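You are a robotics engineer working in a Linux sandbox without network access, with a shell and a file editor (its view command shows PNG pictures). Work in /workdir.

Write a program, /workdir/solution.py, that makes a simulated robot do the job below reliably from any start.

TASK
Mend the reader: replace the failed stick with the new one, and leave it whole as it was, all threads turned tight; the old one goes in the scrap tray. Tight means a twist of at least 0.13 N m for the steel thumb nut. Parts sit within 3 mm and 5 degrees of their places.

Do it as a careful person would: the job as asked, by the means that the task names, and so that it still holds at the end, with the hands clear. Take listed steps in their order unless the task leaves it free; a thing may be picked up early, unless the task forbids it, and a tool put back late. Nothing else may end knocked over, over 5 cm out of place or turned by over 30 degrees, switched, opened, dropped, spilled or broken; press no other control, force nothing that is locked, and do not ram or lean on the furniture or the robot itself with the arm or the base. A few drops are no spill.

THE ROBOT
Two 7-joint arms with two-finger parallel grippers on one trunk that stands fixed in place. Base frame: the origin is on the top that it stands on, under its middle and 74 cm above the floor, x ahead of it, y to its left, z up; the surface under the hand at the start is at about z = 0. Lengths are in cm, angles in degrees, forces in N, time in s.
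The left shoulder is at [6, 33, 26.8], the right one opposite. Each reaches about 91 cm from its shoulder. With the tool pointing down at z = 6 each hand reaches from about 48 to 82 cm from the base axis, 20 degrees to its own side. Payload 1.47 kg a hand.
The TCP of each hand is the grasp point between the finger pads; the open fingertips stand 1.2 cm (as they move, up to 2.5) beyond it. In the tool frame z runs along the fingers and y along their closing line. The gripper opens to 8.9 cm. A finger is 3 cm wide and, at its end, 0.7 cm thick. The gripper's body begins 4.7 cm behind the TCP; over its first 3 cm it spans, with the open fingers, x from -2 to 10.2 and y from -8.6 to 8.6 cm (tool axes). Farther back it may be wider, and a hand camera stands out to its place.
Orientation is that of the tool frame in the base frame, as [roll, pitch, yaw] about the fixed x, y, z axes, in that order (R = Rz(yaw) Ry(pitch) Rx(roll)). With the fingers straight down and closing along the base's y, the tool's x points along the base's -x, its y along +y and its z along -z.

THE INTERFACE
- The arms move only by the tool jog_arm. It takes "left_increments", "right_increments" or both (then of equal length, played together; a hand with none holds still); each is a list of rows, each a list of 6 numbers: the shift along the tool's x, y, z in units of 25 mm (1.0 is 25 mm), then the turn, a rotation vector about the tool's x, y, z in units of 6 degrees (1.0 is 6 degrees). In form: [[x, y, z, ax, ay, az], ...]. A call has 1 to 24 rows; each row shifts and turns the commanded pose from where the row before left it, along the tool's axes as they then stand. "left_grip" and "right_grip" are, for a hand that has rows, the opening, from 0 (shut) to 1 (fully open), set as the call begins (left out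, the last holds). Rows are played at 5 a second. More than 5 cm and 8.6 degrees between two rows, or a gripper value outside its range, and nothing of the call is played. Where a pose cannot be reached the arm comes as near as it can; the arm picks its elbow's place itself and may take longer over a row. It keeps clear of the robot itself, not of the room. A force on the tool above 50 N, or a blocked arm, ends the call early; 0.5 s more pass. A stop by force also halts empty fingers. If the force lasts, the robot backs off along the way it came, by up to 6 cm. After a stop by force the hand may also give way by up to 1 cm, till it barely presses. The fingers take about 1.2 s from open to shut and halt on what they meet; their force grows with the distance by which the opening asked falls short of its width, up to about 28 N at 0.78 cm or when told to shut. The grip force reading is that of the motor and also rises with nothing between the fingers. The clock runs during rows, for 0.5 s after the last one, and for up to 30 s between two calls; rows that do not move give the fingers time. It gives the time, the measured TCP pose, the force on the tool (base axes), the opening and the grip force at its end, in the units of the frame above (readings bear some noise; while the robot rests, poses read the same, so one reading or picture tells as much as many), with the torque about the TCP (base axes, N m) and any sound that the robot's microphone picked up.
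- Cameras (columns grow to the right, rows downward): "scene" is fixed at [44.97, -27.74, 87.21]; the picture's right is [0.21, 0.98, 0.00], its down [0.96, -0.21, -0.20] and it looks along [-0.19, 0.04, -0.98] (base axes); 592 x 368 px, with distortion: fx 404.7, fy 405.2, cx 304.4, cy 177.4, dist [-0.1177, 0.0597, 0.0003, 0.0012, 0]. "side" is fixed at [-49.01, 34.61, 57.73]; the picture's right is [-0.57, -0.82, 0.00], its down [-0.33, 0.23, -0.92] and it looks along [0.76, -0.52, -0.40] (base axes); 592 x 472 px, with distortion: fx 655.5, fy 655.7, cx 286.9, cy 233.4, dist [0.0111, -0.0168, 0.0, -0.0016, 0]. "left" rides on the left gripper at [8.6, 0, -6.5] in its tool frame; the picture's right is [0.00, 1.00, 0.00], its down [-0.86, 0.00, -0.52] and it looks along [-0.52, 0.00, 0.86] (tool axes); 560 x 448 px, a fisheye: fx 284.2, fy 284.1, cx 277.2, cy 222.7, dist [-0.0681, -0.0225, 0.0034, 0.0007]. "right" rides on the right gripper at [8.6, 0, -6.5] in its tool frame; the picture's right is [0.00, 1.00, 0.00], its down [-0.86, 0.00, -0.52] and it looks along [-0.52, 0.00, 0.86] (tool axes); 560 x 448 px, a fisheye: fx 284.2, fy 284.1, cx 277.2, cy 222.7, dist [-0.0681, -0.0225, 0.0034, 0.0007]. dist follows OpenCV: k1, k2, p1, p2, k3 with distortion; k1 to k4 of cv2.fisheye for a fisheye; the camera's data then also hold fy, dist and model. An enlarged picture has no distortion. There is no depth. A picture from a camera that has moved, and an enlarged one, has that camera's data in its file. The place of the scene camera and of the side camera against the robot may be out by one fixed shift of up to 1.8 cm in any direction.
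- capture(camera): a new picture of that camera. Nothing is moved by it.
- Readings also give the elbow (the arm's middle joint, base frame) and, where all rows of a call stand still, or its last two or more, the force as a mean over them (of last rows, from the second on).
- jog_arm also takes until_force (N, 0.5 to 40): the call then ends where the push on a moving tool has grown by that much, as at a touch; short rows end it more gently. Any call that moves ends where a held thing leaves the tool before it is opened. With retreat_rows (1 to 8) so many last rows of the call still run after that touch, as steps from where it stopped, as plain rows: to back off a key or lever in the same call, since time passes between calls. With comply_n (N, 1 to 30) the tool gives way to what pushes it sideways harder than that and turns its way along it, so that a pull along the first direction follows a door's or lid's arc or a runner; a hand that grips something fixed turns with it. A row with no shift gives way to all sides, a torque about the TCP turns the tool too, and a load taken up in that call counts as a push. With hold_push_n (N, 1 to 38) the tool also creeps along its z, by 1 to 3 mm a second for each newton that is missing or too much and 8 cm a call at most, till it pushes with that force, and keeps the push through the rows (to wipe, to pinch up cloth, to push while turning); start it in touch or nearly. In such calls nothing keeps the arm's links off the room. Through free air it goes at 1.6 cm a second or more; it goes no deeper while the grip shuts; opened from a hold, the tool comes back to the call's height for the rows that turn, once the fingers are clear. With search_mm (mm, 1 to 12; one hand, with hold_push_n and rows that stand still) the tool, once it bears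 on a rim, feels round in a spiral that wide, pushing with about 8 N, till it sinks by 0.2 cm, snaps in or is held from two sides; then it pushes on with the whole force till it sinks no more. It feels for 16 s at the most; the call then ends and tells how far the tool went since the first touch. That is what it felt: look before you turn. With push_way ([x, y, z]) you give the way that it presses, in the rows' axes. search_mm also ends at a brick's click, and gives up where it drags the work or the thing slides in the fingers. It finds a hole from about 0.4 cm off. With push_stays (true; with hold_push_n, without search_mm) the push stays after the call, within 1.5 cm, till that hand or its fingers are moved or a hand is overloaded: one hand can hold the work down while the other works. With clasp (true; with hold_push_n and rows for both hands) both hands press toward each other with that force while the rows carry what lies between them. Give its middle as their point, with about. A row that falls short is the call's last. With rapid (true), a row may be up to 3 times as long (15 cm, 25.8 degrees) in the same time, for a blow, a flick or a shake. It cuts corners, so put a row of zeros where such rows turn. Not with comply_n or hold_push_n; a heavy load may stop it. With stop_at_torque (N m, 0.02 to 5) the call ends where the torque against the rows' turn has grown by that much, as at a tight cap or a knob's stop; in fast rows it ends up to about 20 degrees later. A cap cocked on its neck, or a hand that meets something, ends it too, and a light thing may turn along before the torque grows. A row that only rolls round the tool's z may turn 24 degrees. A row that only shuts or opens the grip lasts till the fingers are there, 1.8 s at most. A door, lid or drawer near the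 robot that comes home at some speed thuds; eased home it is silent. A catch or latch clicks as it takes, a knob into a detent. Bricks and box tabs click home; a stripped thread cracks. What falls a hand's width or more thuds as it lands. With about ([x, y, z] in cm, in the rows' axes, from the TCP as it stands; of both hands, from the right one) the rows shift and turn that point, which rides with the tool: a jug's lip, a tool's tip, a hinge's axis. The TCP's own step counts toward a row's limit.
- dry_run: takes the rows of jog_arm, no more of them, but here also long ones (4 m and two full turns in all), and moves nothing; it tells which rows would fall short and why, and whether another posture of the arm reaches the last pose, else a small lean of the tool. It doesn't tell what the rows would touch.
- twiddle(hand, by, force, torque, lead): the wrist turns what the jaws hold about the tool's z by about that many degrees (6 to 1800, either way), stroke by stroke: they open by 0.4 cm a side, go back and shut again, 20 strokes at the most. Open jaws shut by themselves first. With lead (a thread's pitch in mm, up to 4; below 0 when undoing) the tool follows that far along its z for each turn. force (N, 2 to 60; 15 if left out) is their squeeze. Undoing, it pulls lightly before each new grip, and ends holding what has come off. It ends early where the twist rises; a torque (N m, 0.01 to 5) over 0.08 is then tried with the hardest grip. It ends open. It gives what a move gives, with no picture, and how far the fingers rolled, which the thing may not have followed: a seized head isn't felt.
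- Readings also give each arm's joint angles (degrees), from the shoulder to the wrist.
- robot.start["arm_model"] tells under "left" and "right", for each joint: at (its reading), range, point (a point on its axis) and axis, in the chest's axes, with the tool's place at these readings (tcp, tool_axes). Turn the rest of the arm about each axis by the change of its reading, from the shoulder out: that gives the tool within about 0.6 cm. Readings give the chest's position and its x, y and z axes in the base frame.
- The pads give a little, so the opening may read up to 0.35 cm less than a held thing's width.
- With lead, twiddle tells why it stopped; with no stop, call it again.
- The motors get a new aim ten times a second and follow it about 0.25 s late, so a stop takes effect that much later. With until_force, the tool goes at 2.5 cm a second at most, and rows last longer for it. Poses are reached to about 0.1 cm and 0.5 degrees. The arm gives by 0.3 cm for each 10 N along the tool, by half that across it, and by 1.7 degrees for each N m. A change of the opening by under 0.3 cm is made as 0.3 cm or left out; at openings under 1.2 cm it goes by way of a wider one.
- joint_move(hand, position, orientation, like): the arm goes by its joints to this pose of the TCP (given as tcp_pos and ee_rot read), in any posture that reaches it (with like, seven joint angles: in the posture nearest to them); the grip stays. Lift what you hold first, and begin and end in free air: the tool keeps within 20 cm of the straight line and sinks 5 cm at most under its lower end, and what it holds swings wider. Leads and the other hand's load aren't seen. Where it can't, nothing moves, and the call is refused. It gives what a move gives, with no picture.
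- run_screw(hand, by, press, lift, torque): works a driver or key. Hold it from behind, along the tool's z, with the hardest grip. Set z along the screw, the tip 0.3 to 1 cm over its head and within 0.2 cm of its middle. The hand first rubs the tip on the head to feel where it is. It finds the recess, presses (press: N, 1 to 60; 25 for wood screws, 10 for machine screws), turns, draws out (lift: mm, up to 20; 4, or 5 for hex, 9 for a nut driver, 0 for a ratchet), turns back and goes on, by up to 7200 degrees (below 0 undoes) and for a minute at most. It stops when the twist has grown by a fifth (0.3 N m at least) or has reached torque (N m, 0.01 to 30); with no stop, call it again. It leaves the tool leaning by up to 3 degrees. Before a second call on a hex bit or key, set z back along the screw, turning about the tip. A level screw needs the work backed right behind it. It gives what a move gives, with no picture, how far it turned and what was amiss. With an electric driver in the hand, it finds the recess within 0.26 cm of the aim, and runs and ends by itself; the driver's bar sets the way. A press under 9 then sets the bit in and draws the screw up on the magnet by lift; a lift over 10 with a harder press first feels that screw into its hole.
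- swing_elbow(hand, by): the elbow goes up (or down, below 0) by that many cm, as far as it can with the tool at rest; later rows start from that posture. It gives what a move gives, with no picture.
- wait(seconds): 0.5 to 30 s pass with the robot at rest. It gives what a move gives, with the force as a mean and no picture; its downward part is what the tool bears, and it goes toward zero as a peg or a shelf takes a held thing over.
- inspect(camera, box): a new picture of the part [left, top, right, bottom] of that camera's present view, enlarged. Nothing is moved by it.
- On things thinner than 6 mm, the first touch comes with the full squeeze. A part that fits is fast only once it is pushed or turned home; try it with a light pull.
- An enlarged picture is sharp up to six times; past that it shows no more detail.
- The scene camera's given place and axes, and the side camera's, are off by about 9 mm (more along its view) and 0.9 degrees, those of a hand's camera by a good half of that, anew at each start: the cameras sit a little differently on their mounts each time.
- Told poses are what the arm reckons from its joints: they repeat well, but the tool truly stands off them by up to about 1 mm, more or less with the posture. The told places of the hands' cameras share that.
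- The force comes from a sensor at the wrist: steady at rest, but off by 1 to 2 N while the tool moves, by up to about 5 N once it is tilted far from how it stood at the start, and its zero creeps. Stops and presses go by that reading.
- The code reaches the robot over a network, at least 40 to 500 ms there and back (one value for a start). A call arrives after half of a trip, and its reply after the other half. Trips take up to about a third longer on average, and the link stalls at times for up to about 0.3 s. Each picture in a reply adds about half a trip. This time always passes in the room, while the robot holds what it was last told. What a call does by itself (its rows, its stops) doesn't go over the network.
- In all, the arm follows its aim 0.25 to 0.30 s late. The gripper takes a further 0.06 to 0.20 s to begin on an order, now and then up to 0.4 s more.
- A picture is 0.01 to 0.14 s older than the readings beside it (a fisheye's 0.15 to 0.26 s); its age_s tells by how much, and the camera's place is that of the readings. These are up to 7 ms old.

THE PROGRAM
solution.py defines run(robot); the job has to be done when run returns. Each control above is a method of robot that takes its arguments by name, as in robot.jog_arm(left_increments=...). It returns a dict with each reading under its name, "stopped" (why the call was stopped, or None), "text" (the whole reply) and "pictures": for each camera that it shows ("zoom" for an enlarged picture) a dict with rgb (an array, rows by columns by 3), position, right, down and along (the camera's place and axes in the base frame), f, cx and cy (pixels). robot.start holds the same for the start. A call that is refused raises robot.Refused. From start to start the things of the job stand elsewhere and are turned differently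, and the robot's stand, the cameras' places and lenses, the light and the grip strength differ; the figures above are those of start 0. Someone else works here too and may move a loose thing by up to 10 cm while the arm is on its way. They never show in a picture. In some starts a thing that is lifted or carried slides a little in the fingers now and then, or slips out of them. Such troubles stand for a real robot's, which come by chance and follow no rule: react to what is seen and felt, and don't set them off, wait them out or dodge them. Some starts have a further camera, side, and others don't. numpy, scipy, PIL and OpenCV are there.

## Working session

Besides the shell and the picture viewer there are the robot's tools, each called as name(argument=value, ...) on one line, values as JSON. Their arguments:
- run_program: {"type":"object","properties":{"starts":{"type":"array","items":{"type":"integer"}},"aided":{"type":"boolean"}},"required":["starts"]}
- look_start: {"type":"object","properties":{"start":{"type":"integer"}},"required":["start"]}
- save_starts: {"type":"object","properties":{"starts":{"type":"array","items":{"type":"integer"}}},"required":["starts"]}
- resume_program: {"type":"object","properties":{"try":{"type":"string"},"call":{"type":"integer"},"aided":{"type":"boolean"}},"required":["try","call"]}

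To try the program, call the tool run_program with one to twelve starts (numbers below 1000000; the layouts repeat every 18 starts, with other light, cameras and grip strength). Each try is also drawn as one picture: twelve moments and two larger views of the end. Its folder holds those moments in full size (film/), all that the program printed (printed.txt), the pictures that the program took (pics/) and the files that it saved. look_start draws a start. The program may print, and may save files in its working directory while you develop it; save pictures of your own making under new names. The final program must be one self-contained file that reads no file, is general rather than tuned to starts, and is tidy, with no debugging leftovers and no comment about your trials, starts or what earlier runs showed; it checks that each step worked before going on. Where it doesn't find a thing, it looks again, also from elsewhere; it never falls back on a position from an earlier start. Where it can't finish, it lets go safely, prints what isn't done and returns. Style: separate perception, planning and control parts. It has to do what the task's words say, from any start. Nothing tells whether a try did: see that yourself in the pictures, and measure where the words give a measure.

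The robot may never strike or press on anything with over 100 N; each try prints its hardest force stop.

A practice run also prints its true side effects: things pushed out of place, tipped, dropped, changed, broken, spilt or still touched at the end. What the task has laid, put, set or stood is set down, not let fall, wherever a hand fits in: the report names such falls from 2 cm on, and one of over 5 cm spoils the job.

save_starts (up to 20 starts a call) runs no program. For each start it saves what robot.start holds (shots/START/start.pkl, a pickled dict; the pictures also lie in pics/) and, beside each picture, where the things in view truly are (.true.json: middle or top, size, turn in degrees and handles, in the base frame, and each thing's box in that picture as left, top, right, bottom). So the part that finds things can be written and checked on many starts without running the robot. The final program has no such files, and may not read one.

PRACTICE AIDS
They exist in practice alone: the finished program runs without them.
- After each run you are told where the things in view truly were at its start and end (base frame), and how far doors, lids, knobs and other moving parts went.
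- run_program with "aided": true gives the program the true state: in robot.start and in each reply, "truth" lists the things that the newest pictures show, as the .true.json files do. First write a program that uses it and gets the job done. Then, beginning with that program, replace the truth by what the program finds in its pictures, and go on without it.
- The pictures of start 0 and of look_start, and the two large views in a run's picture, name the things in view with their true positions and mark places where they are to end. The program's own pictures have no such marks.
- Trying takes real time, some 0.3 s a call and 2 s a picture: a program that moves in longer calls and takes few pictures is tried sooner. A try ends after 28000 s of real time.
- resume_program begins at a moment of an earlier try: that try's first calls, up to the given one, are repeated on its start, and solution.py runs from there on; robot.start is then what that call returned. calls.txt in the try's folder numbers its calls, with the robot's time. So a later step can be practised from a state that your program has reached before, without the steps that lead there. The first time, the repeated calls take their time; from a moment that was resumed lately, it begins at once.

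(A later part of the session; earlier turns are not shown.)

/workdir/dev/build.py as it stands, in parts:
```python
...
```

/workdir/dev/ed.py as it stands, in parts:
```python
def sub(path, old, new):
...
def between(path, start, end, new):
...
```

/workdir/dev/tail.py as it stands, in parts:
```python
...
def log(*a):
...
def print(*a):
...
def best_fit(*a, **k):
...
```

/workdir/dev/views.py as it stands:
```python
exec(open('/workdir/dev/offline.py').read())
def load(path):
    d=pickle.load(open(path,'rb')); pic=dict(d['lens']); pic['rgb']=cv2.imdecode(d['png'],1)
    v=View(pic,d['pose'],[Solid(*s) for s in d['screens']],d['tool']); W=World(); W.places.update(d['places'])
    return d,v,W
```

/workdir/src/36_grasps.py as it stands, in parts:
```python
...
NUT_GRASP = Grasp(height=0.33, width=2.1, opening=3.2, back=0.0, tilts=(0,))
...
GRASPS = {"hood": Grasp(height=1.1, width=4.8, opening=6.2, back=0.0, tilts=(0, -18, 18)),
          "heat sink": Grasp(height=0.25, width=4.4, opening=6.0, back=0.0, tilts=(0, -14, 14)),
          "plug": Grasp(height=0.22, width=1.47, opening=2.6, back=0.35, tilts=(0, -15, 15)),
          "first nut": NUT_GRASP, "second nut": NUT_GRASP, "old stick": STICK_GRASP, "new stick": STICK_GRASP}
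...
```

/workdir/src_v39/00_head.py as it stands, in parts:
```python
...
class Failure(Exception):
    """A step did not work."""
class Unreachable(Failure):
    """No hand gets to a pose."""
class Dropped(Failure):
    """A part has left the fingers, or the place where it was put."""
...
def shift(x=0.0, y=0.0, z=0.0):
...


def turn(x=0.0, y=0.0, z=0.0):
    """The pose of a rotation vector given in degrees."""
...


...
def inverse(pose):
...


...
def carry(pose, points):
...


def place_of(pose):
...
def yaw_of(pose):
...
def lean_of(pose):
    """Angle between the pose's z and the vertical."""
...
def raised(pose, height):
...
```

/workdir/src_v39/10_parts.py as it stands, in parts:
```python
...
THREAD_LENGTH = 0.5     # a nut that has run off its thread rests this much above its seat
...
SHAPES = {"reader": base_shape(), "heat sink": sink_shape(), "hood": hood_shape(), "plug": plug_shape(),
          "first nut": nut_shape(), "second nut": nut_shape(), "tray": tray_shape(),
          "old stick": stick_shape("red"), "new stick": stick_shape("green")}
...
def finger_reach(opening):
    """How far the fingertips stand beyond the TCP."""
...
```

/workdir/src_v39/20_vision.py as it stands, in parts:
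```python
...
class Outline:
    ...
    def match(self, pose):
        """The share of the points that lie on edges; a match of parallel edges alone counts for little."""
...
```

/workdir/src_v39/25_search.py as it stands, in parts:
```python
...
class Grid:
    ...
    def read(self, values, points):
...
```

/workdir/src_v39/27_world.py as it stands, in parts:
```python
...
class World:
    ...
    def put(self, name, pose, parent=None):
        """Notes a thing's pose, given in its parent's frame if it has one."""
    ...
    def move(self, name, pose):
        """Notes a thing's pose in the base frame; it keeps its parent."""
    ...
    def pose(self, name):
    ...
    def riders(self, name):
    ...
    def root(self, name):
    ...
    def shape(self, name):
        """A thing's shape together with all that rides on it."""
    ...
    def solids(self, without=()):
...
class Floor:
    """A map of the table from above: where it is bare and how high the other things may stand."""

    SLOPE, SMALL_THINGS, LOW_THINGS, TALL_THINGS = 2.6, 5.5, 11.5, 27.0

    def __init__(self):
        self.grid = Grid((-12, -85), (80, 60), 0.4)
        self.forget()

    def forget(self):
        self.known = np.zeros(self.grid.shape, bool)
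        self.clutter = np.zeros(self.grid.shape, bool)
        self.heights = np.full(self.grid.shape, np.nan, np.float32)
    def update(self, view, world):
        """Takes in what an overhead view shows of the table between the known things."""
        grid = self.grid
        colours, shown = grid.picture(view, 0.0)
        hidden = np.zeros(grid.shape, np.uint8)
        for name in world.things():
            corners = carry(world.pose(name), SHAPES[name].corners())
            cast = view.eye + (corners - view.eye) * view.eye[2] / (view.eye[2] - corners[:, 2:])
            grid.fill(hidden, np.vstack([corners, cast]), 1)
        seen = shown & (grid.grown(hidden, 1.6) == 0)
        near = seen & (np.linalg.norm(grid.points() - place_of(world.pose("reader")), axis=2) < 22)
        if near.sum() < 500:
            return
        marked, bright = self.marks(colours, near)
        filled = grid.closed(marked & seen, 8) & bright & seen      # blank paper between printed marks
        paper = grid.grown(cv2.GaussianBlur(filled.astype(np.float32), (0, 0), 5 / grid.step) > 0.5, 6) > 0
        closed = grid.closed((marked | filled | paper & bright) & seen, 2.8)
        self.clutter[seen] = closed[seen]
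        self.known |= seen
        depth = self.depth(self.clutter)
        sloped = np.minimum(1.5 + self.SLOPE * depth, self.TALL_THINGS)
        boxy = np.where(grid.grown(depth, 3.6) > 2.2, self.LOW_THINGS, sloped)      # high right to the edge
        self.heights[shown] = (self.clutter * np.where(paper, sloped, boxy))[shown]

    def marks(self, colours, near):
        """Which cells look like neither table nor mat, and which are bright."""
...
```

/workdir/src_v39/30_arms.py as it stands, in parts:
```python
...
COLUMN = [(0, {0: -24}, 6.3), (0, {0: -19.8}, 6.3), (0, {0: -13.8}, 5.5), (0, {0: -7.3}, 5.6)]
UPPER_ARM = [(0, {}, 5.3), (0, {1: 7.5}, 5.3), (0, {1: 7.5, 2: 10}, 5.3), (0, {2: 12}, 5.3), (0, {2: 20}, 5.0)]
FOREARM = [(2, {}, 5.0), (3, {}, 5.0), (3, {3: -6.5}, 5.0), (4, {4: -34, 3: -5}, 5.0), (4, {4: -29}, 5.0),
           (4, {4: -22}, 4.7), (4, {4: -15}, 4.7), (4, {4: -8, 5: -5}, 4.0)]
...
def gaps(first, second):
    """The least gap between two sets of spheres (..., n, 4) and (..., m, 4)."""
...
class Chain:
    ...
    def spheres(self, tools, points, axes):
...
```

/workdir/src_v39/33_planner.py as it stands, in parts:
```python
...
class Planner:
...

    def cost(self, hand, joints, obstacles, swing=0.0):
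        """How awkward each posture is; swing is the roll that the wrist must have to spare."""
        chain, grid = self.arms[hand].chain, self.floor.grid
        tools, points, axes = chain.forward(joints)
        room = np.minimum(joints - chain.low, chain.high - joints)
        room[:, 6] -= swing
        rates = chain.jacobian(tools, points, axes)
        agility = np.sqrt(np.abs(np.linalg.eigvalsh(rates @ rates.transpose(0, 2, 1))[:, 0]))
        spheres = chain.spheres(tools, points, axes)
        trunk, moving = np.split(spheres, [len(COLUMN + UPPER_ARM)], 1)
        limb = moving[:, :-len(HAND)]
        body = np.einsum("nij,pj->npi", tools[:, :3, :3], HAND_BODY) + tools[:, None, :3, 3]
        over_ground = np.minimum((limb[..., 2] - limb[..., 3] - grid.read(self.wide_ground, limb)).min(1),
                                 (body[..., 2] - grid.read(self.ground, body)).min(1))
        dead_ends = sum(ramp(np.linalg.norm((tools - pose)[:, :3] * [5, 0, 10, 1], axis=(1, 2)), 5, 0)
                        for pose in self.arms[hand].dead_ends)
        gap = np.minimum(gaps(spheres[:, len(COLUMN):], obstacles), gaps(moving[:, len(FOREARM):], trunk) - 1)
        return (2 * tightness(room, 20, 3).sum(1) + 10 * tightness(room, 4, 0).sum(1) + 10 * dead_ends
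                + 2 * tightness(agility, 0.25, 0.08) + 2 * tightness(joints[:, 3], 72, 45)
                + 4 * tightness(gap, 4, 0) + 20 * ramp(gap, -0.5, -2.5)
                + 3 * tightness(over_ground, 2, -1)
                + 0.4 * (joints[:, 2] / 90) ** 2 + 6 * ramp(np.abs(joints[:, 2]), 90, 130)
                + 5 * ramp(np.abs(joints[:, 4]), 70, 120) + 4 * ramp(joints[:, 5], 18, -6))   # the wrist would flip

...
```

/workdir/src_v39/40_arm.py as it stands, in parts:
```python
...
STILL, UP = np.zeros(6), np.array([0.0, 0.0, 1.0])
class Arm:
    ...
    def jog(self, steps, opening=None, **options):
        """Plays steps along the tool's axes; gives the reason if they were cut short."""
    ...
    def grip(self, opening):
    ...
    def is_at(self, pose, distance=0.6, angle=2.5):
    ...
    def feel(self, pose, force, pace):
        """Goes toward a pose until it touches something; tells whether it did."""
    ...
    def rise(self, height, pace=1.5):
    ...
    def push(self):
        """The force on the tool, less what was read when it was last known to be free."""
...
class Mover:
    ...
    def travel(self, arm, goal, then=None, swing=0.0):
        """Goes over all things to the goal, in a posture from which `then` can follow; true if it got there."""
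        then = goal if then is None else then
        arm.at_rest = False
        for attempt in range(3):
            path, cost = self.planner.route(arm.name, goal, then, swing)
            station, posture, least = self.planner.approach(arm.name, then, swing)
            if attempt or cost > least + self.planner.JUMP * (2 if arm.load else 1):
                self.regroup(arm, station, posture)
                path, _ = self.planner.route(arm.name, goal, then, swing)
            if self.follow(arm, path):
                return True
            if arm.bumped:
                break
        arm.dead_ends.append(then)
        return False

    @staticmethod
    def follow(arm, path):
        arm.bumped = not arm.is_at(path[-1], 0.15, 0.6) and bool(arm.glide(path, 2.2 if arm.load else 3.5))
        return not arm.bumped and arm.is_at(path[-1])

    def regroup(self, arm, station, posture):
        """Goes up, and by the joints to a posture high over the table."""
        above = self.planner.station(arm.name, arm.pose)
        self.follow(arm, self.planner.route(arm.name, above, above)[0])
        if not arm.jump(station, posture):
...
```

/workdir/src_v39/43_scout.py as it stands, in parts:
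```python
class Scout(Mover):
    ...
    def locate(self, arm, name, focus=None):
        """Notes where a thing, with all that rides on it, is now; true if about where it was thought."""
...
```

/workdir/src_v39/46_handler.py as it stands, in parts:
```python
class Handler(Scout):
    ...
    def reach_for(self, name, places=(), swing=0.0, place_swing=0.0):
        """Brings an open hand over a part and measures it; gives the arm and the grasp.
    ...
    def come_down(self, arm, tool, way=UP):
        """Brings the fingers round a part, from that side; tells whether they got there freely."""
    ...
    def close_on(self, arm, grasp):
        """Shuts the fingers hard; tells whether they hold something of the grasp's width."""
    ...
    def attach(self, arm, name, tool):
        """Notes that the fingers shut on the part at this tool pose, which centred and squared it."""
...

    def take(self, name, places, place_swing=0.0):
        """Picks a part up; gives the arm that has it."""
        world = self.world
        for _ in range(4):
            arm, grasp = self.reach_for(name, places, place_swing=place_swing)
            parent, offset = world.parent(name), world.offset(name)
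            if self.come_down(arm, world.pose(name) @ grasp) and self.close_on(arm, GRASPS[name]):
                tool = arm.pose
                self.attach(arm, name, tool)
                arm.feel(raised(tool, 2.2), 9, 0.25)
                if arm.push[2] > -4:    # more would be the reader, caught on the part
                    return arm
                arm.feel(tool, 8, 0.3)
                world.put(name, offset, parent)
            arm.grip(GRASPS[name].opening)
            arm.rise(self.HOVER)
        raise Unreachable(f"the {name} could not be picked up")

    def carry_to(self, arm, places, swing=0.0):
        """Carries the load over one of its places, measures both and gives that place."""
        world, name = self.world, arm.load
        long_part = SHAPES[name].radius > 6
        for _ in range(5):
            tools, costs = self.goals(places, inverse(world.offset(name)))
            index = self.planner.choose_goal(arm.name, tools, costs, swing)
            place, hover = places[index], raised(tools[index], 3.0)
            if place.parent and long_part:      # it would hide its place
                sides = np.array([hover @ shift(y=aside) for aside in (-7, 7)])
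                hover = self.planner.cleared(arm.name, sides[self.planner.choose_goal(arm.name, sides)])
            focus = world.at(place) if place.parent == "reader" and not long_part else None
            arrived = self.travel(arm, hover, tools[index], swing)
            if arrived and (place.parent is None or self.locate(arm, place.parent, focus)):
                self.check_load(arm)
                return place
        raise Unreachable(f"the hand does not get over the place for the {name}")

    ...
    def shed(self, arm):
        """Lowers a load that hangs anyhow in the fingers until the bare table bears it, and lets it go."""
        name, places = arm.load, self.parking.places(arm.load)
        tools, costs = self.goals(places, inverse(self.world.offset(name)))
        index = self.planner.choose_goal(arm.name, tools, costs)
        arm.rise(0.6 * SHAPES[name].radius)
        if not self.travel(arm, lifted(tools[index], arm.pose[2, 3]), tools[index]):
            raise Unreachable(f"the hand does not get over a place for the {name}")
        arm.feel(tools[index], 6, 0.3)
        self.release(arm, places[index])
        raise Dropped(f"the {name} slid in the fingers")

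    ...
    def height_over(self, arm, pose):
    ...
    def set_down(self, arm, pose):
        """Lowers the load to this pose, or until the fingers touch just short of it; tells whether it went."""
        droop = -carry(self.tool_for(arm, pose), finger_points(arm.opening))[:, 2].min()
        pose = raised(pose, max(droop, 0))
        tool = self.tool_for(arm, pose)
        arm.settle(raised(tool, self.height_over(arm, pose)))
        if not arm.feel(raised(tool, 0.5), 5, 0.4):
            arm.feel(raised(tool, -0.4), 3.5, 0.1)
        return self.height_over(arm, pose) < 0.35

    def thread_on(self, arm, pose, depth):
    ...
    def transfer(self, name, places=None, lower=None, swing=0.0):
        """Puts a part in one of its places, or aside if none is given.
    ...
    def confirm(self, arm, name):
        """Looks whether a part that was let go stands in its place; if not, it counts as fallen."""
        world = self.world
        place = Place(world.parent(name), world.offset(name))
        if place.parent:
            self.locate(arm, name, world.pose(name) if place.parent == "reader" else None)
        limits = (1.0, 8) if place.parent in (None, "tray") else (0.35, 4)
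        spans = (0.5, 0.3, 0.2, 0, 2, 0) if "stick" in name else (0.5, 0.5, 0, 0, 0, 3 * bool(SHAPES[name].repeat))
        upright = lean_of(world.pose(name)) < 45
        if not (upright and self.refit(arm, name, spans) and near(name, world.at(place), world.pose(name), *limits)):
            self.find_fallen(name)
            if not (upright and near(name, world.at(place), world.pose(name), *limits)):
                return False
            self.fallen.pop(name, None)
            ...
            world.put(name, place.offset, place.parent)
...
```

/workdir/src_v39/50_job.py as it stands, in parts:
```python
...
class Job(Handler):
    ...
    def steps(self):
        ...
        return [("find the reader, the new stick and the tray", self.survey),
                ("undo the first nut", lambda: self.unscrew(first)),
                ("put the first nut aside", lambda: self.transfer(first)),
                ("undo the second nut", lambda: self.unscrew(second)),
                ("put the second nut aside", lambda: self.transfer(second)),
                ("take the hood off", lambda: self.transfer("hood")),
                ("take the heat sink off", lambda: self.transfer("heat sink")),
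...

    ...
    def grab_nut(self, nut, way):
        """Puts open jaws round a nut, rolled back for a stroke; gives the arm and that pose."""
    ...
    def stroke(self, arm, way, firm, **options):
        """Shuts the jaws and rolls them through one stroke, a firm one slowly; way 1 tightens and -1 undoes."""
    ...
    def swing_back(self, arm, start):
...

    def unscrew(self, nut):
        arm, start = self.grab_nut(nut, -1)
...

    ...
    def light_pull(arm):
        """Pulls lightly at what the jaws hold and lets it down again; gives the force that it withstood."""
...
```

```bash
cd /workdir; cat probes/$(ls -t probes | head -1) | head -50; awk '/===== 3 /{f=1} f' runs/039_start110/log.txt | grep jog_a | sed -n '8,30p' | awk '{print $1,$5,$6,$7,$8,$9,$10,$11,$12,$13,$14}' | head -0; awk '/===== 3 /{f=1} f' runs/039_start110/log.txt | grep "jog_a" | grep -E "\-47" | sed 's/.*-> //' | cut -c1-120 | head -14
```

```text
def nutyaw(arm):
    _R.capture(camera=arm.name)
    return [t['yaw'] for t in _R.truth if t['name'] in ('steel thumb nut',) and 'centre' in t and t['centre'][2] > 2][0], [t['yaw'] for t in _R.truth if t['name'] == 'reader base'][0]
def show(tag): print(tag, arm.torque[2], arm.force, place_of(arm.pose)[2], arm.opening, nutyaw(arm))
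def roll(a, n): return [[0, 0, 0, 0, 0, a / n]] * n
arm, start = job.grab_nut("second nut", -1)
print(nutyaw(arm))
arm.jog([STILL], 1.1)
for j in range(12):
    arm.jog([[0, 0, 0, 0, 0, -47 / 12]])
show('first')
if -125 < nutyaw(arm)[0] < -60: raise SystemExit
job.swing_back(arm, start); arm.jog([STILL], 1.1)
arm.jog(roll(-40, 24), stop_at_torque=0.2); show('loaded')
for k in range(3):
    arm.jog(roll(-0.5, 1)); arm.call('wait', seconds=15); show('held')
for k in range(3):
    job.swing_back(arm, start); arm.jog([STILL] + roll(-47, 23), 0.0); show('slow')
for k in range(3):
    job.swing_back(arm, start); arm.jog([STILL] + roll(-47, 2), 0.0); show('fast')
for k in range(2):
    arm.jog(roll(47, 6)); show('tighten'); arm.jog(roll(-47, 6)); show('undo')
arm.jog([[0, 0, -0.15, 0, 0, 0]]); arm.jog(roll(47, 6)); arm.jog(roll(-47, 6)); show('pulled')
job.swing_back(arm, start); arm.jog([[0, 0, 0.15, 0, 0, 0]]); arm.grip(0); arm.jog([[0, 0, 0.4, 0, 0, 0]]); arm.jog(roll(-47, 6)); show('pushed')
arm.jog([[0, 0, -0.4, 0, 0, 0]])
for a in (2, 4):
    job.swing_back(arm, start); arm.jog([[0, 0, 0, a, 0, 0]]); arm.grip(0); arm.jog(roll(-47, 12)); show('canted'); arm.grip(2.7); arm.jog([[0, 0, 0, -a, 0, 0]])
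raise SystemExit
[34.66, 4.68, 5.73] [-180.0, 0.0, -108.0] F [-0.3, -1.2, -0.3] T [0.12, -0.03, -0.19] w 2.16   
[34.64, 4.61, 5.7] [180.0, 0.1, -107.8] F [0.5, -0.5, 0.1] T [0.05, 0.02, -0.2] w 2.16   
[34.66, 4.67, 5.68] [179.9, 0.1, -107.6] F [0.0, -0.6, 0.1] T [0.04, 0.04, -0.12] w 2.16   
[34.67, 4.69, 5.65] [179.8, 0.1, -107.2] F [0.6, 0.6, 0.1] T [0.1, 0.0, -0.08] w 2.16   
[34.65, 4.68, 5.68] [180.0, 0.2, -107.3] F [-0.1, 0.9, 0.3] T [0.09, -0.02, -0.09] w 2.16   
[34.64, 4.63, 5.68] [179.9, 0.1, -107.5] F [0.0, -0.6, 0.1] T [0.09, 0.06, -0.12] w 2.16   
[34.64, 4.65, 5.66] [-179.9, 0.0, -107.7] F [-0.8, -0.5, 0.3] T [0.04, 0.04, -0.02] w 2.16   
[34.64, 4.6, 5.64] [179.8, 0.4, -107.6] F [0.3, -0.3, 0.2] T [0.07, 0.09, -0.1] w 2.16   
[34.65, 4.63, 5.69] [179.7, 0.1, -107.7] F [-0.1, -0.6, 0.3] T [0.07, -0.01, -0.19] w 2.16   
[34.66, 4.65, 5.66] [179.7, 0.1, -107.3] F [0.2, -0.4, 0.1] T [0.06, 0.0, -0.1] w 2.16   
[34.64, 4.68, 5.63] [179.9, 0.1, -107.5] F [-1.6, 0.6, -0.2] T [0.07, 0.03, -0.07] w 2.16   
[34.69, 4.61, 5.73] [179.9, 0.1, -107.5] F [0.8, -0.9, -0.1] T [0.02, 0.05, -0.08] w 2.16   
[34.68, 4.58, 5.71] [179.8, 0.1, -107.6] F [-0.3, -1.8, 0.0] T [0.04, -0.04, -0.03] w 2.16   
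[34.68, 4.63, 5.68] [179.8, 0.2, -107.6] F [0.0, -0.7, -0.1] T [0.01, 0.03, -0.01] w 2.16   
```

```bash
cd /workdir; cat > probes/ptw.py <<'EOF'
def nutyaw(arm):
    _R.capture(camera=arm.name)
    p = place_of(arm.pose)
    return [t['yaw'] for t in _R.truth if t['name'] in ('steel thumb nut',) and 'centre' in t and np.linalg.norm(p[:2] - t['centre'][:2]) < 2], [t['yaw'] for t in _R.truth if t['name'] == 'reader base'][0]
def show(tag): print(tag, arm.torque[2], arm.force, place_of(arm.pose)[2], round(yaw_of(arm.pose), 1), arm.opening, _R.last[arm.name + '_finger_force'], nutyaw(arm))
def roll(a, n): return [[0, 0, 0, 0, 0, a / n]] * n
arm, start = job.grab_nut("first nut", 1)
show('start')
for k in range(3):
    r = _R.twiddle(hand=arm.name, by=40, force=60, torque=0.6)
    print(r['text'][:500].replace('\n', ' | ')); arm.read(r); arm.aim = arm.pose; show('tw')
    arm.grip(2.7); arm.move(start)
for k in range(2):
    arm.jog([STILL] + roll(47, 12), 1.1); show('own tighten'); job.swing_back(arm, start)
arm.move(start @ turn(z=47))
for k in range(2):
    arm.jog([STILL] + roll(-47, 12), 1.1); show('own undo'); job.swing_back(arm, start @ turn(z=47))
for k in range(2):
    r = _R.twiddle(hand=arm.name, by=-40, force=60, torque=0.6)
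    print(r['text'][:500].replace('\n', ' | ')); arm.read(r); arm.aim = arm.pose; show('tw undo')
    arm.grip(2.7); arm.move(start @ turn(z=47))
raise SystemExit
EOF
python3 dev/build.py probe=/workdir/probes/ptw.py probe_step=1
```

```text
(no output)
```

run_program(starts=[110], aided=true)

```text
start 110: the program ran to its end; ended at 196 s after 93 calls; force stops 0; side effects: none; picture: runs/048_start110/film.png
truly, at the start (base frame, cm): reader base middle [29.4, -1.4, 2.0], turned -131.0 degrees; heat sink middle [29.4, -1.4, 3.1], turned -131.0 degrees; fan hood middle [29.4, -1.4, 3.8], turned -131.0 degrees; new stick middle [13.7, -14.3, 0.4], turned 26.0 degrees; steel thumb nut middle [34.6, 4.6, 3.5], turned -131.0 degrees; steel thumb nut middle [24.2, -7.5, 3.5], turned -131.0 degrees; scrap tray top [30.0, -23.3, 0.4], turned -90.0 degrees; reader leaflet middle [59.4, -4.2, 13.3], turned -83.0 degrees; side panel middle [38.5, 26.7, 5.8], turned -90.0 degrees; side panel middle [42.1, 26.7, 5.8], turned -90.0 degrees; scrap tray middle [30.0, -23.3, 1.1], turned -90.0 degrees; red thumb nut middle [28.5, 18.2, 0.6], turned -90.0 degrees; side panel holder middle [40.0, 26.7, 0.8], turned -90.0 degrees; red thumb nut middle [28.5, 23.7, 0.6], turned -90.0 degrees; backup cell middle [19.5, 19.2, 2.5], turned -90.0 degrees; case fan middle [20.5, 25.7, 2.9], turned -90.0 degrees
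truly, at the end (base frame, cm): reader base middle [29.4, -1.4, 2.0], turned -131.0 degrees; heat sink middle [29.4, -1.4, 3.1], turned -131.0 degrees; fan hood middle [29.4, -1.4, 3.8], turned -131.0 degrees; new stick middle [13.7, -14.3, 0.4], turned 26.0 degrees; steel thumb nut middle [34.6, 4.6, 3.5], turned -131.0 degrees; steel thumb nut middle [24.2, -7.5, 3.5], turned 1.0 degrees; scrap tray top [30.0, -23.3, 0.4], turned -90.0 degrees; scrap tray middle [30.0, -23.3, 1.1], turned -90.0 degrees; red thumb nut middle [28.5, 18.2, 0.6], turned -90.0 degrees; backup cell middle [19.5, 19.2, 2.5], turned -90.0 degrees; red thumb nut middle [28.5, 23.7, 0.6], turned -90.0 degrees; case fan middle [20.5, 25.7, 2.9], turned -90.0 degrees; reader leaflet middle [59.4, -4.2, 13.3], turned -83.0 degrees; dust filter middle [20.5, 29.1, 4.0], turned -90.0 degrees; side panel middle [38.5, 26.7, 5.8], turned -90.0 degrees; red thumb nut middle [28.5, 29.2, 0.6], turned -90.0 degrees
1.5] | left_elbow: [-1.7, 38.5, 55.01] | right_tcp_pos: [24.24, -7.43, 5.72] | right_ee_rot: [-179.9, 0.0, 32.5] | right_force: [0.3, -0.3, 0.1] | right_mean force: [0.28, -0.34, -0.01] | right_wrist_torque: [0.06, 0.06, 
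[66 142s] tw -0.01 [ 0.3 -0.3  0.1] 5.72 32.5 3.27 0.0 ([-144.0], -131.0)
[69 151s] time_s: 151.1 | left_tcp_pos: [-39.05, 58.98, 33.94] | left_ee_rot: [179.9, 0.0, 150.2] | left_force: [-0.2, -0.2, 0.3] | left_mean force: [0.01, -0.16, 0.17] | left_wrist_torque: [0.02, -0.02, 0.0] | left_grip_width: 8.88 | left_finger_force: 0.2 | left_joint angles: [-136.2, 8.6, -15.3, 88.5, 2.3, 83.1, -1.5] | left_elbow: [-1.7, 38.5, 55.01] | right_tcp_pos: [24.12, -7.49, 5.69] | right_ee_rot: [180.0, 0.1, 32.6] | right_force: [0.1, 0.0, -0.2] | right_mean force: [-0.06, -0.11, -0.16] | right_wrist_torque: [0.0, 0.04, 
[70 151s] tw 0.0 [ 0.1  0.  -0.2] 5.69 32.6 3.27 0.1 ([-144.0], -131.0)
[74 158s] own tighten 0.02 [ 0.3 -0.8  0. ] 5.77 25.3 2.16 26.8 ([-144.0], -131.0)
[77 163s] own tighten 0.03 [ 0.   0.2 -0.2] 5.76 25.7 2.16 28.2 ([-144.0], -131.0)
[81 170s] own undo -0.12 [ 0.8  0.3 -0.3] 5.82 72.4 2.16 27.9 ([-126.0], -131.0)
[84 176s] own undo -0.02 [ 0.1 -0.1  0. ] 5.8 72.6 2.19 28.2 ([-80.0], -131.0)
[86 183s] time_s: 183.4 | left_tcp_pos: [-39.05, 58.98, 33.94] | left_ee_rot: [179.9, 0.0, 150.2] | left_force: [0.0, -0.3, 0.2] | left_mean force: [0.08, -0.17, 0.21] | left_wrist_torque: [0.04, 0.01, 0.0] | left_grip_width: 8.88 | left_finger_force: 0.0 | left_joint angles: [-136.2, 8.6, -15.3, 88.5, 2.3, 83.1, -1.5] | left_elbow: [-1.7, 38.5, 55.01] | right_tcp_pos: [24.19, -7.48, 5.78] | right_ee_rot: [-180.0, 0.2, 65.5] | right_force: [0.2, -0.1, -0.1] | right_mean force: [0.17, -0.16, -0.09] | right_wrist_torque: [0.02, 0.03, 
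[87 183s] tw undo -0.01 [ 0.2 -0.1 -0.1] 5.78 65.5 3.24 0.0 ([-39.0], -131.0)
[90 192s] time_s: 192.4 | left_tcp_pos: [-39.05, 58.98, 33.94] | left_ee_rot: [179.9, 0.0, 150.2] | left_force: [0.1, -0.2, 0.2] | left_mean force: [0.07, -0.2, 0.22] | left_wrist_torque: [0.03, 0.03, 0.0] | left_grip_width: 8.88 | left_finger_force: 0.1 | left_joint angles: [-136.2, 8.6, -15.3, 88.5, 2.3, 83.1, -1.5] | left_elbow: [-1.7, 38.5, 55.01] | right_tcp_pos: [24.2, -7.5, 5.86] | right_ee_rot: [-179.9, 0.2, 65.5] | right_force: [-0.1, 0.0, 0.1] | right_mean force: [-0.05, -0.08, 0.05] | right_wrist_torque: [0.01, 0.01, 0.0]
[91 192s] tw undo 0.0 [-0.1  0.   0.1] 5.86 65.5 3.27 0.0 ([1.0], -131.0)
END calls 93 sim 196 real 190 cpu 21
```

```bash
cd /workdir; grep -E "twidd|tw |own|start" runs/048_start110/log.txt | grep -v time_s | cut -c1-330 | head -24; cat runs/048_start110/calls.txt | grep -i twid | cut -c1-400
```

```text
  60  125.1 PRINT start 0.0 [ 0.2  0.1 -0.1] 5.81 72.5 3.21 0.1 ([-131.0], -131.0)
  61  132.0   twidd r 1 [0. 0. 0. 0. 0. 0.] by=40 force=60 torque=0.6 -> [24.18, -7.45, 5.81] [179.9, 0.1, 32.8] F [-0.1, -0.1, -0.1] T [0.01, 0.0, -0.01] w 3.27   
  62  132.0 PRINT tw -0.01 [-0.1 -0.1 -0.1] 5.81 32.8 3.27 0.0 ([-144.0], -131.0)
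  65  141.8   twidd r 1 [0. 0. 0. 0. 0. 0.] by=40 force=60 torque=0.6 -> [24.24, -7.43, 5.72] [-179.9, 0.0, 32.5] F [0.3, -0.3, 0.1] T [0.06, 0.06, -0.01] w 3.27   
  66  141.8 PRINT tw -0.01 [ 0.3 -0.3  0.1] 5.72 32.5 3.27 0.0 ([-144.0], -131.0)
  69  151.1   twidd r 1 [0. 0. 0. 0. 0. 0.] by=40 force=60 torque=0.6 -> [24.12, -7.49, 5.69] [180.0, 0.1, 32.6] F [0.1, 0.0, -0.2] T [0.0, 0.04, 0.0] w 3.27   
  70  151.1 PRINT tw 0.0 [ 0.1  0.  -0.2] 5.69 32.6 3.27 0.1 ([-144.0], -131.0)
  74  157.8 PRINT own tighten 0.02 [ 0.3 -0.8  0. ] 5.77 25.3 2.16 26.8 ([-144.0], -131.0)
  77  163.1 PRINT own tighten 0.03 [ 0.   0.2 -0.2] 5.76 25.7 2.16 28.2 ([-144.0], -131.0)
  81  170.5 PRINT own undo -0.12 [ 0.8  0.3 -0.3] 5.82 72.4 2.16 27.9 ([-126.0], -131.0)
  84  175.6 PRINT own undo -0.02 [ 0.1 -0.1  0. ] 5.8 72.6 2.19 28.2 ([-80.0], -131.0)
  86  183.4   twidd r 1 [0. 0. 0. 0. 0. 0.] by=-40 force=60 torque=0.6 -> [24.19, -7.48, 5.78] [-180.0, 0.2, 65.5] F [0.2, -0.1, -0.1] T [0.02, 0.03, -0.01] w 3.24   
  87  183.4 PRINT tw undo -0.01 [ 0.2 -0.1 -0.1] 5.78 65.5 3.24 0.0 ([-39.0], -131.0)
  90  192.4   twidd r 1 [0. 0. 0. 0. 0. 0.] by=-40 force=60 torque=0.6 -> [24.2, -7.5, 5.86] [-179.9, 0.2, 65.5] F [-0.1, 0.0, 0.1] T [0.01, 0.01, 0.0] w 3.27   
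  91  192.4 PRINT tw undo 0.0 [-0.1  0.   0.1] 5.86 65.5 3.27 0.0 ([1.0], -131.0)
61 132.0 s twiddle
65 141.8 s twiddle
69 151.1 s twiddle
86 183.4 s twiddle
90 192.4 s twiddle
```

```bash
cd /workdir; cat > /tmp/e1.py <<'EOF'
exec(open('/workdir/dev/ed.py').read())
# wall
sub('27_world.py', '''    SLOPE, SMALL_THINGS, LOW_THINGS, TALL_THINGS = 2.6, 5.5, 11.5, 27.0
''', '''    SLOPE, SMALL_THINGS, LOW_THINGS, TALL_THINGS, WALL = 2.6, 5.5, 11.5, 27.0, 100.0
    FAR_SIDE = 41.0     # beyond the reader, from where a wall may stand; from above it looks like the table
''')
sub('27_world.py', '''        self.heights[shown] = (self.clutter * np.where(paper, sloped, boxy))[shown]
''', '''        self.heights[shown] = (self.clutter * np.where(paper, sloped, boxy))[shown]
        self.heights[:, grid.xs > world.pose("reader")[0, 3] + self.FAR_SIDE] = self.WALL
''')
# load spheres
sub('33_planner.py', '''        gap = np.minimum(gaps(spheres[:, len(COLUMN):], obstacles), gaps(moving[:, len(FOREARM):], trunk) - 1)
''', '''        spheres = np.concatenate([spheres, self.load_spheres(hand, tools)], 1)
        gap = np.minimum(gaps(spheres[:, len(COLUMN):], obstacles),
                         gaps(spheres[:, len(COLUMN + UPPER_ARM + FOREARM):], trunk) - 1)
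''')
sub('33_planner.py', '''    def cost(self, hand, joints''', '''    def load_spheres(self, hand, tools):
        """Spheres along what the hand carries, for each tool pose."""
        middles = [carry(self.world.offset(name), (share * SHAPES[name].radius, 0, 1))
                   for name in self.world.riders(hand) for share in (-0.8, -0.4, 0.4, 0.8)]
        middles = np.einsum("nij,pj->npi", tools[:, :3, :3], np.reshape(middles, (-1, 3))) + tools[:, None, :3, 3]
        return np.insert(middles, 3, 2.2, 2)

    def cost(self, hand, joints''')
sub('40_arm.py', '''        return not arm.bumped and arm.is_at(path[-1])
''', '''        if arm.bumped:
            arm.dead_ends.append(arm.pose)
        return not arm.bumped and arm.is_at(path[-1])
''')
# take
between('46_handler.py', '    def take(self', '    def carry_to', '''    def lift(self, arm, name):
        """Lifts what the fingers have shut on; puts it back and tells so if the reader comes along."""
        tool, parent, offset = arm.pose, self.world.parent(name), self.world.offset(name)
        self.attach(arm, name, tool)
        arm.feel(raised(tool, 2.2), 9, 0.25)
        if arm.push[2] > -4:
            return True
        arm.feel(tool, 8, 0.3)
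        self.world.put(name, offset, parent)
        return False

    def take(self, name, places, place_swing=0.0):
        """Picks a part up; gives the arm that has it."""
        catches = 0
        for _ in range(4):
            arm, grasp = self.reach_for(name, places, place_swing=place_swing)
            is_down = self.come_down(arm, self.world.pose(name) @ grasp)
            gripped = is_down and self.close_on(arm, GRASPS[name])
            if gripped and self.lift(arm, name):
                return arm
            arm.grip(GRASPS[name].opening)
            arm.rise(self.HOVER)
            catches += gripped
            if catches == 2:
                raise Failure(f"the {name} is caught")
            if is_down and not gripped and self.world.root(name) != "reader":
                raise Dropped(f"the fingers missed the {name}")
        raise Unreachable(f"the {name} could not be picked up")

''')
sub('46_handler.py', '''        if not arm.feel(raised(tool, 0.5), 5, 0.4):
            arm.feel(raised(tool, -0.4), 3.5, 0.1)
        return self.height_over(arm, pose) < 0.35
''', '''        touched = arm.feel(raised(tool, 0.5), 5, 0.4) or arm.feel(raised(tool, -0.8), 3.5, 0.1)
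        return touched and self.height_over(arm, pose) < 0.35
''')
sub('46_handler.py', '''        arm.feel(tools[index], 6, 0.3)
        self.release''', '''        arm.feel(raised(tools[index], -0.8), 6, 0.3)
        self.release''')
sub('46_handler.py', '''        if place.parent:
            self.locate(arm, name, world.pose(name) if place.parent == "reader" else None)
        limits = (1.0, 8) if place.parent in (None, "tray") else (0.35, 4)
''', '''        if place.parent in ("reader", "tray"):
            self.locate(arm, name, world.pose(name) if place.parent == "reader" else None)
        limits = (0.35, 4) if place.parent == "reader" else (1.0, 8)
''')
# nuts
sub('50_job.py', '''                ("undo the first nut", lambda: self.unscrew(first)),
                ("put the first nut aside", lambda: self.transfer(first)),
                ("undo the second nut", lambda: self.unscrew(second)),
                ("put the second nut aside", lambda: self.transfer(second)),
''', '''                ("take the first nut off", lambda: self.remove_nut(first)),
                ("take the second nut off", lambda: self.remove_nut(second)),
''')
between('50_job.py', '    def unscrew(self', '    @staticmethod\n    def light_pull', '''    def loosen(self, arm, start):
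        """Undoes a nut in firm strokes until one meets no more twist; tells whether that came about."""
        for _ in range(5):
            self.stroke(arm, -1, firm=True)
            self.swing_back(arm, start)
            stopped = self.stroke(arm, -1, firm=True, stop_at_torque=self.JUST_TIGHT)
            self.swing_back(arm, start)
            if not stopped:
                return True
        return False

    def unscrew(self, nut):
        arm, start = self.grab_nut(nut, -1)
        if not self.loosen(arm, start):
            raise Failure(f"the {nut} is too tight for the fingers")
        for count in range(3, 80):
            self.stroke(arm, -1, firm=False)
            if count >= 42 and count % 3 == 0 and self.light_pull(arm) < 1.6:
                arm.grip(NUT_GRASP.opening)
                arm.rise(self.HOVER)
                self.world.put(nut, raised(self.seats[nut], THREAD_LENGTH), "reader")
                return
            self.swing_back(arm, start)
        raise Failure(f"the {nut} does not come off its thread")

    def remove_nut(self, nut):
        if self.world.parent(nut) == "reader":
            self.unscrew(nut)
        self.transfer(nut)

''')
EOF
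python3 /tmp/e1.py; python3 dev/undefined.py; cat src/20_vision.py | sed -n 60,215p
```

```text
undefined {}
attrs set()
unused []
long lines []
        xy = np.stack([x * gain + 2 * k[2] * x * y + k[3] * (square + 2 * x * x),
                       y * gain + k[2] * (square + 2 * y * y) + 2 * k[3] * x * y], -1)
    return xy * [lens["f"], lens.get("fy", lens["f"])] + [lens["cx"], lens["cy"]]


class Camera:
    """Takes whole or enlarged pictures with one of the robot's cameras.

    doubt: how far its told place may be off along its view, as long as it is not calibrated.
    """

    def __init__(self, robot, name, doubt):
        picture = robot.start["pictures"][name]
        self.robot, self.name, self.doubt = robot, name, doubt
        self.first = View(picture, camera_pose(picture))

    def view(self, pose, screens, points=None, tool=None):
        """A view from this pose, enlarged to the points if there are any."""
        if points is None:
            return View(self.robot.capture(camera=self.name)["pictures"][self.name], pose, screens, tool)
        size = self.first.size
        pixels = np.clip(project(self.first.lens, pose, points), 0, size)
        low, high = pixels.min(0), pixels.max(0)
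        half = np.minimum(max((high - low)[0] / 2, (high - low)[1] / 1.6, 45) * np.array([1, 0.8]), size / 2 - 1)
        middle = np.clip((low + high) / 2, half, size - half)
        box = [int(value) for value in (*(middle - half), *(middle + half))]
        return View(self.robot.inspect(camera=self.name, box=box)["pictures"]["zoom"], pose, screens, tool)


class Outline:
    """The edge points of a shape that one view shows, and the picture's contrast across them."""

    PITCH = 0.5     # pixels between the samples across an edge

    def __init__(self, view, shape, pose, reach, others=()):
        points, tangents, weights = shape.edges_for(carry(inverse(pose), view.eye))
        world = carry(pose, points)
        solids = [solid.moved(pose) for solid in shape.solids] + list(others)
        seen = view.sees(world, solids)
        self.view, self.points, self.weights = view, points[seen], weights[seen]
        self.share = weights[seen].sum() / weights.sum()
        self.pixels = view.project(world[seen])
        along = unit(view.project(world[seen] + 0.01 * tangents[seen] @ pose[:3, :3].T) - self.pixels)
        self.normals = np.c_[-along[:, 1], along[:, 0]]
        self.half = int(np.ceil((reach + 3) / self.PITCH))
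        self.offsets = np.arange(-self.half, self.half + 1) * self.PITCH
        self.contrast = np.zeros((len(self.points), len(self.offsets)), np.float32)
        if len(self.points):
            across = self.pixels[:, None] + self.offsets[None, :, None] * self.normals[:, None]
            colours = np.mean([view.colours(across + step * along[:, None]) for step in (-2, 0, 2)], 0)
            slope = np.gradient(colours, self.PITCH, axis=1)
            self.contrast = np.linalg.norm(slope, axis=2) / np.sqrt(3)

    def offsets_at(self, pose, camera=None):
        """How far each point lies across its edge, in pixels, for another pose or camera."""
        camera = self.view.pose if camera is None else camera
        pixels = project(self.view.lens, camera, carry(pose, self.points))
        return ((pixels - self.pixels) * self.normals).sum(1)

    def rates(self, pose):
        """The change of those offsets with each of the pose's six steps."""
        here = self.offsets_at(pose)
        return np.column_stack([(self.offsets_at(nudge(pose, 0.01 * axis)) - here) / 0.01
                                for axis in np.eye(6)])

    def ridges(self, width):
        """Near 1 on an edge of the picture, falling off within that many pixels."""
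        strength = self.contrast / (self.contrast + 3.0) * self.peaks()
        span = int(2 * width / self.PITCH) + 1
        spread = np.zeros_like(strength)
        padded = np.pad(strength, ((0, 0), (span, span)))
        for k in range(-span, span + 1):
            fade = np.exp(-0.5 * (k * self.PITCH / width) ** 2)
            spread = np.maximum(spread, fade * padded[:, span + k:span + k + strength.shape[1]])
        return spread

    def peaks(self):
        c = self.contrast
        found = np.zeros(c.shape, bool)
        found[:, 1:-1] = (c[:, 1:-1] >= c[:, :-2]) & (c[:, 1:-1] > c[:, 2:]) & (c[:, 1:-1] > 1.2)
        return found

    def nearest_edges(self, offsets, width):
        """For each point the offset of the likeliest edge near it, and that edge's strength."""
        c, rows = self.contrast, np.arange(len(self.contrast))
        merit = np.sqrt(c) * self.peaks() * np.exp(-0.5 * ((self.offsets - offsets[:, None]) / width) ** 2)
        best = np.clip(merit.argmax(1), 1, c.shape[1] - 2)
        before, peak, after = c[rows, best - 1], c[rows, best], c[rows, best + 1]
        fine = 0.5 * (before - after) / np.minimum(before - 2 * peak + after, -1e-6)
        strength = np.where(merit[rows, best] > 0.02, peak / (peak + 3.0), 0)
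        return self.offsets[best] + np.clip(fine, -1, 1) * self.PITCH, strength

    def match(self, pose):
        """The share of the points that lie on edges; a match of parallel edges alone counts for little."""
        offsets, tolerance = self.offsets_at(pose), max(1.2, 0.045 * self.view.scale(place_of(pose)))
        edges, strength = self.nearest_edges(offsets, tolerance)
        hits = (np.abs(edges - offsets) < tolerance) & (strength > 0.35)
        found, total = ((self.normals.T * weights) @ self.normals for weights in (self.weights * hits, self.weights))
        return (np.linalg.det(found + 0.5 * np.eye(2)) / np.linalg.det(total + np.eye(2))) ** 0.5


class Fit:
    """A shape's pose, the share of its edges that was in view and the share of those found."""

    def __init__(self, pose, seen=0.0, found=0.0):
        self.pose, self.seen, self.found = pose, seen, found


def outlines_near(views, shape, pose, reach, others=()):
    """The outlines in those views that show enough of the shape, for poses up to so many cm off."""
    outlines = [Outline(view, shape, pose, 5 + 1.3 * reach * view.scale(place_of(pose)), others) for view in views]
    return [outline for outline in outlines if len(outline.points) >= 8]


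def edge_scores(outlines, pose, steps, coarseness):
    """How many points each step from the pose puts on edges, blurred by that share of the steps' spread."""
    scores = np.zeros(len(steps))
    for outline in outlines:
        offsets = outline.rates(pose).astype(np.float32) @ steps.T.astype(np.float32)
        ridges = outline.ridges(max(coarseness * offsets.std(), 1.0)) * outline.weights[:, None]
        index = np.rint(offsets / outline.PITCH).astype(np.int32) + outline.half
        scores += np.take_along_axis(ridges, np.clip(index, 0, 2 * outline.half), 1).sum(0)
    return scores


def best_on_grid(outlines, pose, spans):
    """The pose within the spans of its six steps that puts the most points on edges."""
    count = 17 if np.count_nonzero(spans) <= 3 else 11
    steps = np.array(list(itertools.product(*[np.linspace(-span, span, count) if span else [0.0] for span in spans])))
    return nudge(pose, steps[edge_scores(outlines, pose, steps, 1.6 / (count - 1)).argmax()])


def robust_weights(misses, strength, width):
    return strength / (1 + (misses / (0.5 * width)) ** 2) ** 2


def fit_shape(views, shape, guess, spans, slack=(0, 0, 0, 0, 0, 0), others=()):
    """Finds a shape near a guess.

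    spans: how far to search along the guess's six steps (four of them at most).
    slack: how far the remaining steps are likely to be off.
    """
    pose, spans = guess, np.array(spans, float)
    for lengths in (spans, spans / 3, spans / 9, 0 * spans):
        reach = np.hypot(np.linalg.norm(lengths[:3]), np.radians(max(lengths[3:])) * shape.radius)
        outlines = outlines_near(views, shape, pose, reach, others)
        if not outlines:
            return Fit(guess)
        if lengths.any():
            pose = best_on_grid(outlines, pose, lengths)
    prior = 1 / np.maximum(np.maximum(spans, slack), 1e-5) ** 2
    for width in (3.0, 2.5, 2.0, 1.5, 1.5, 1.2):
        normal, pull = np.diag(prior), -prior * between(guess, pose)
        for outline in outlines:
            offsets, rates = outline.offsets_at(pose), outline.rates(pose)
            edges, strength = outline.nearest_edges(offsets, width)
```

```bash
cd /workdir; cat dev/offline.py | head -20; cat > dev/t_hand.py <<'EOF'
exec(open('/workdir/dev/views.py').read())
import os, re
TRUE = {"hood": "fan hood", "heat sink": "heat sink", "plug": "retaining plug", "old stick": "failed stick", "new stick": "new stick", "first nut": "steel thumb nut", "second nut": "steel thumb nut"}
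MIDDLE = {"hood": (0, 0, 1.2), "heat sink": (0, 0, .85), "plug": (0, 0, .22), "old stick": (-.28, 0, .4), "new stick": (-.28, 0, .4), "first nut": (0, 0, .55), "second nut": (0, 0, .55)}
def err(d,pose):
    name=d['name']; T=[t for t in d['truth'] or [] if t['name']==TRUE[name] and 'centre' in t]
    if not T: return None
    c=carry(pose,MIDDLE[name]); t=min(T,key=lambda t:np.linalg.norm(c-t['centre']))
    lean=lean_of(pose); tilt=t['tilt']
    return np.linalg.norm(c-t['centre']), min(abs(lean-tilt),abs(180-lean-tilt)), tilt
def cases():
    out=[]
    for f in sorted(glob.glob('/workdir/runs/03[3-9]_*/log.txt')):
        last=-9
        for l in open(f):
            m=re.match(r' *(\d+) .* REFIT (.*) on (left|right) ',l)
            if m:
                n=int(m.group(1)); p=os.path.dirname(f)+f'/v_{n:04d}.pkl'
                if n>last+1 and os.path.exists(p): out.append(p)
                last=n
    return out
def trial(p):
    d,v,W=load(p); name=d['name']; shape=SHAPES[name]; others=W.solids(without=[name]); guess=d['guess']
    slack=(0.03,0.03,0.03,0.3,0.3,0.3*bool(shape.repeat)); res={}
    def do(tag,f):
        t=time.process_time(); r,pose=f(); res[tag]=(r,err(d,pose),between(guess,pose),time.process_time()-t,pose)
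    do('narrow',lambda:best_fit(v,shape,guess,(0.4,0,0.3,0,5,0),slack,others))
    do('wide',lambda:best_fit(v,shape,guess,(1.2,0,0.8,0,16,0),slack,others))
    do('mid',lambda:best_fit(v,shape,guess,(0.6,0,0.5,0,12,0),slack,others))
    pivot=inverse(guess)@v.tool@shift(z=finger_reach(GRASPS[name].width)-0.4); pivot=shift(pivot[0,3],0,pivot[2,3])
    for a in (-36,-18,18,36):
        do(f'p{a}',lambda:best_fit(v,shape,guess@pivot@turn(y=a)@inverse(pivot),(0.6,0,0.5,0,11,0),slack,others))
    return p,name,res
if __name__=='__main__':
    from multiprocessing import Pool
    C=cases(); print(len(C))
    with Pool(2) as P: R=P.map(trial,C,4)
    pickle.dump(R,open('/tmp/hand.pkl','wb'))
EOF
time timeout 570 python3 dev/t_hand.py
```

```text
import sys,pickle,time,glob
for f in sorted(glob.glob('/workdir/src/[0-3]*.py')): exec(compile(open(f).read(),f,'exec'))
sys.path.insert(0,'/workdir/dev'); from truth import things
np.set_printoptions(precision=2,suppress=True,linewidth=170)
def sheet(ims,cols,out='/workdir/dev/m.png'):
    h=max(i.shape[0] for i in ims); w=max(i.shape[1] for i in ims)
    ims=[np.pad(i,((0,h-i.shape[0]),(0,w-i.shape[1]),(0,0))) for i in ims]
    while len(ims)%cols: ims.append(np.zeros_like(ims[0]))
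    cv2.imwrite(out,np.vstack([np.hstack(ims[i:i+cols]) for i in range(0,len(ims),cols)]))
def start(i): return pickle.load(open(f'/workdir/shots/{i}/start.pkl','rb'))
def true_world(i):
    T={t['name']:t for t in things(i)}; w=World()
    c=lambda n:T[n].get('centre',T[n].get('top'))[:2]
    w.put('reader',flat(*c('reader base'),0,T['reader base']['yaw']))
    for n in SEATS:
        if n!='new stick': w.put(n,SEATS[n],'reader')
    w.put('tray',flat(*c('scrap tray'),0,T['scrap tray']['yaw']))
    w.put('new stick',flat(*c('new stick'),0,T['new stick']['yaw']-90)@shift(0.28))
    return w
def draw(view,shape,pose,k=1.6,name=''):
465
real	4m33.871s
user	9m0.000s
sys	0m2.419s
```

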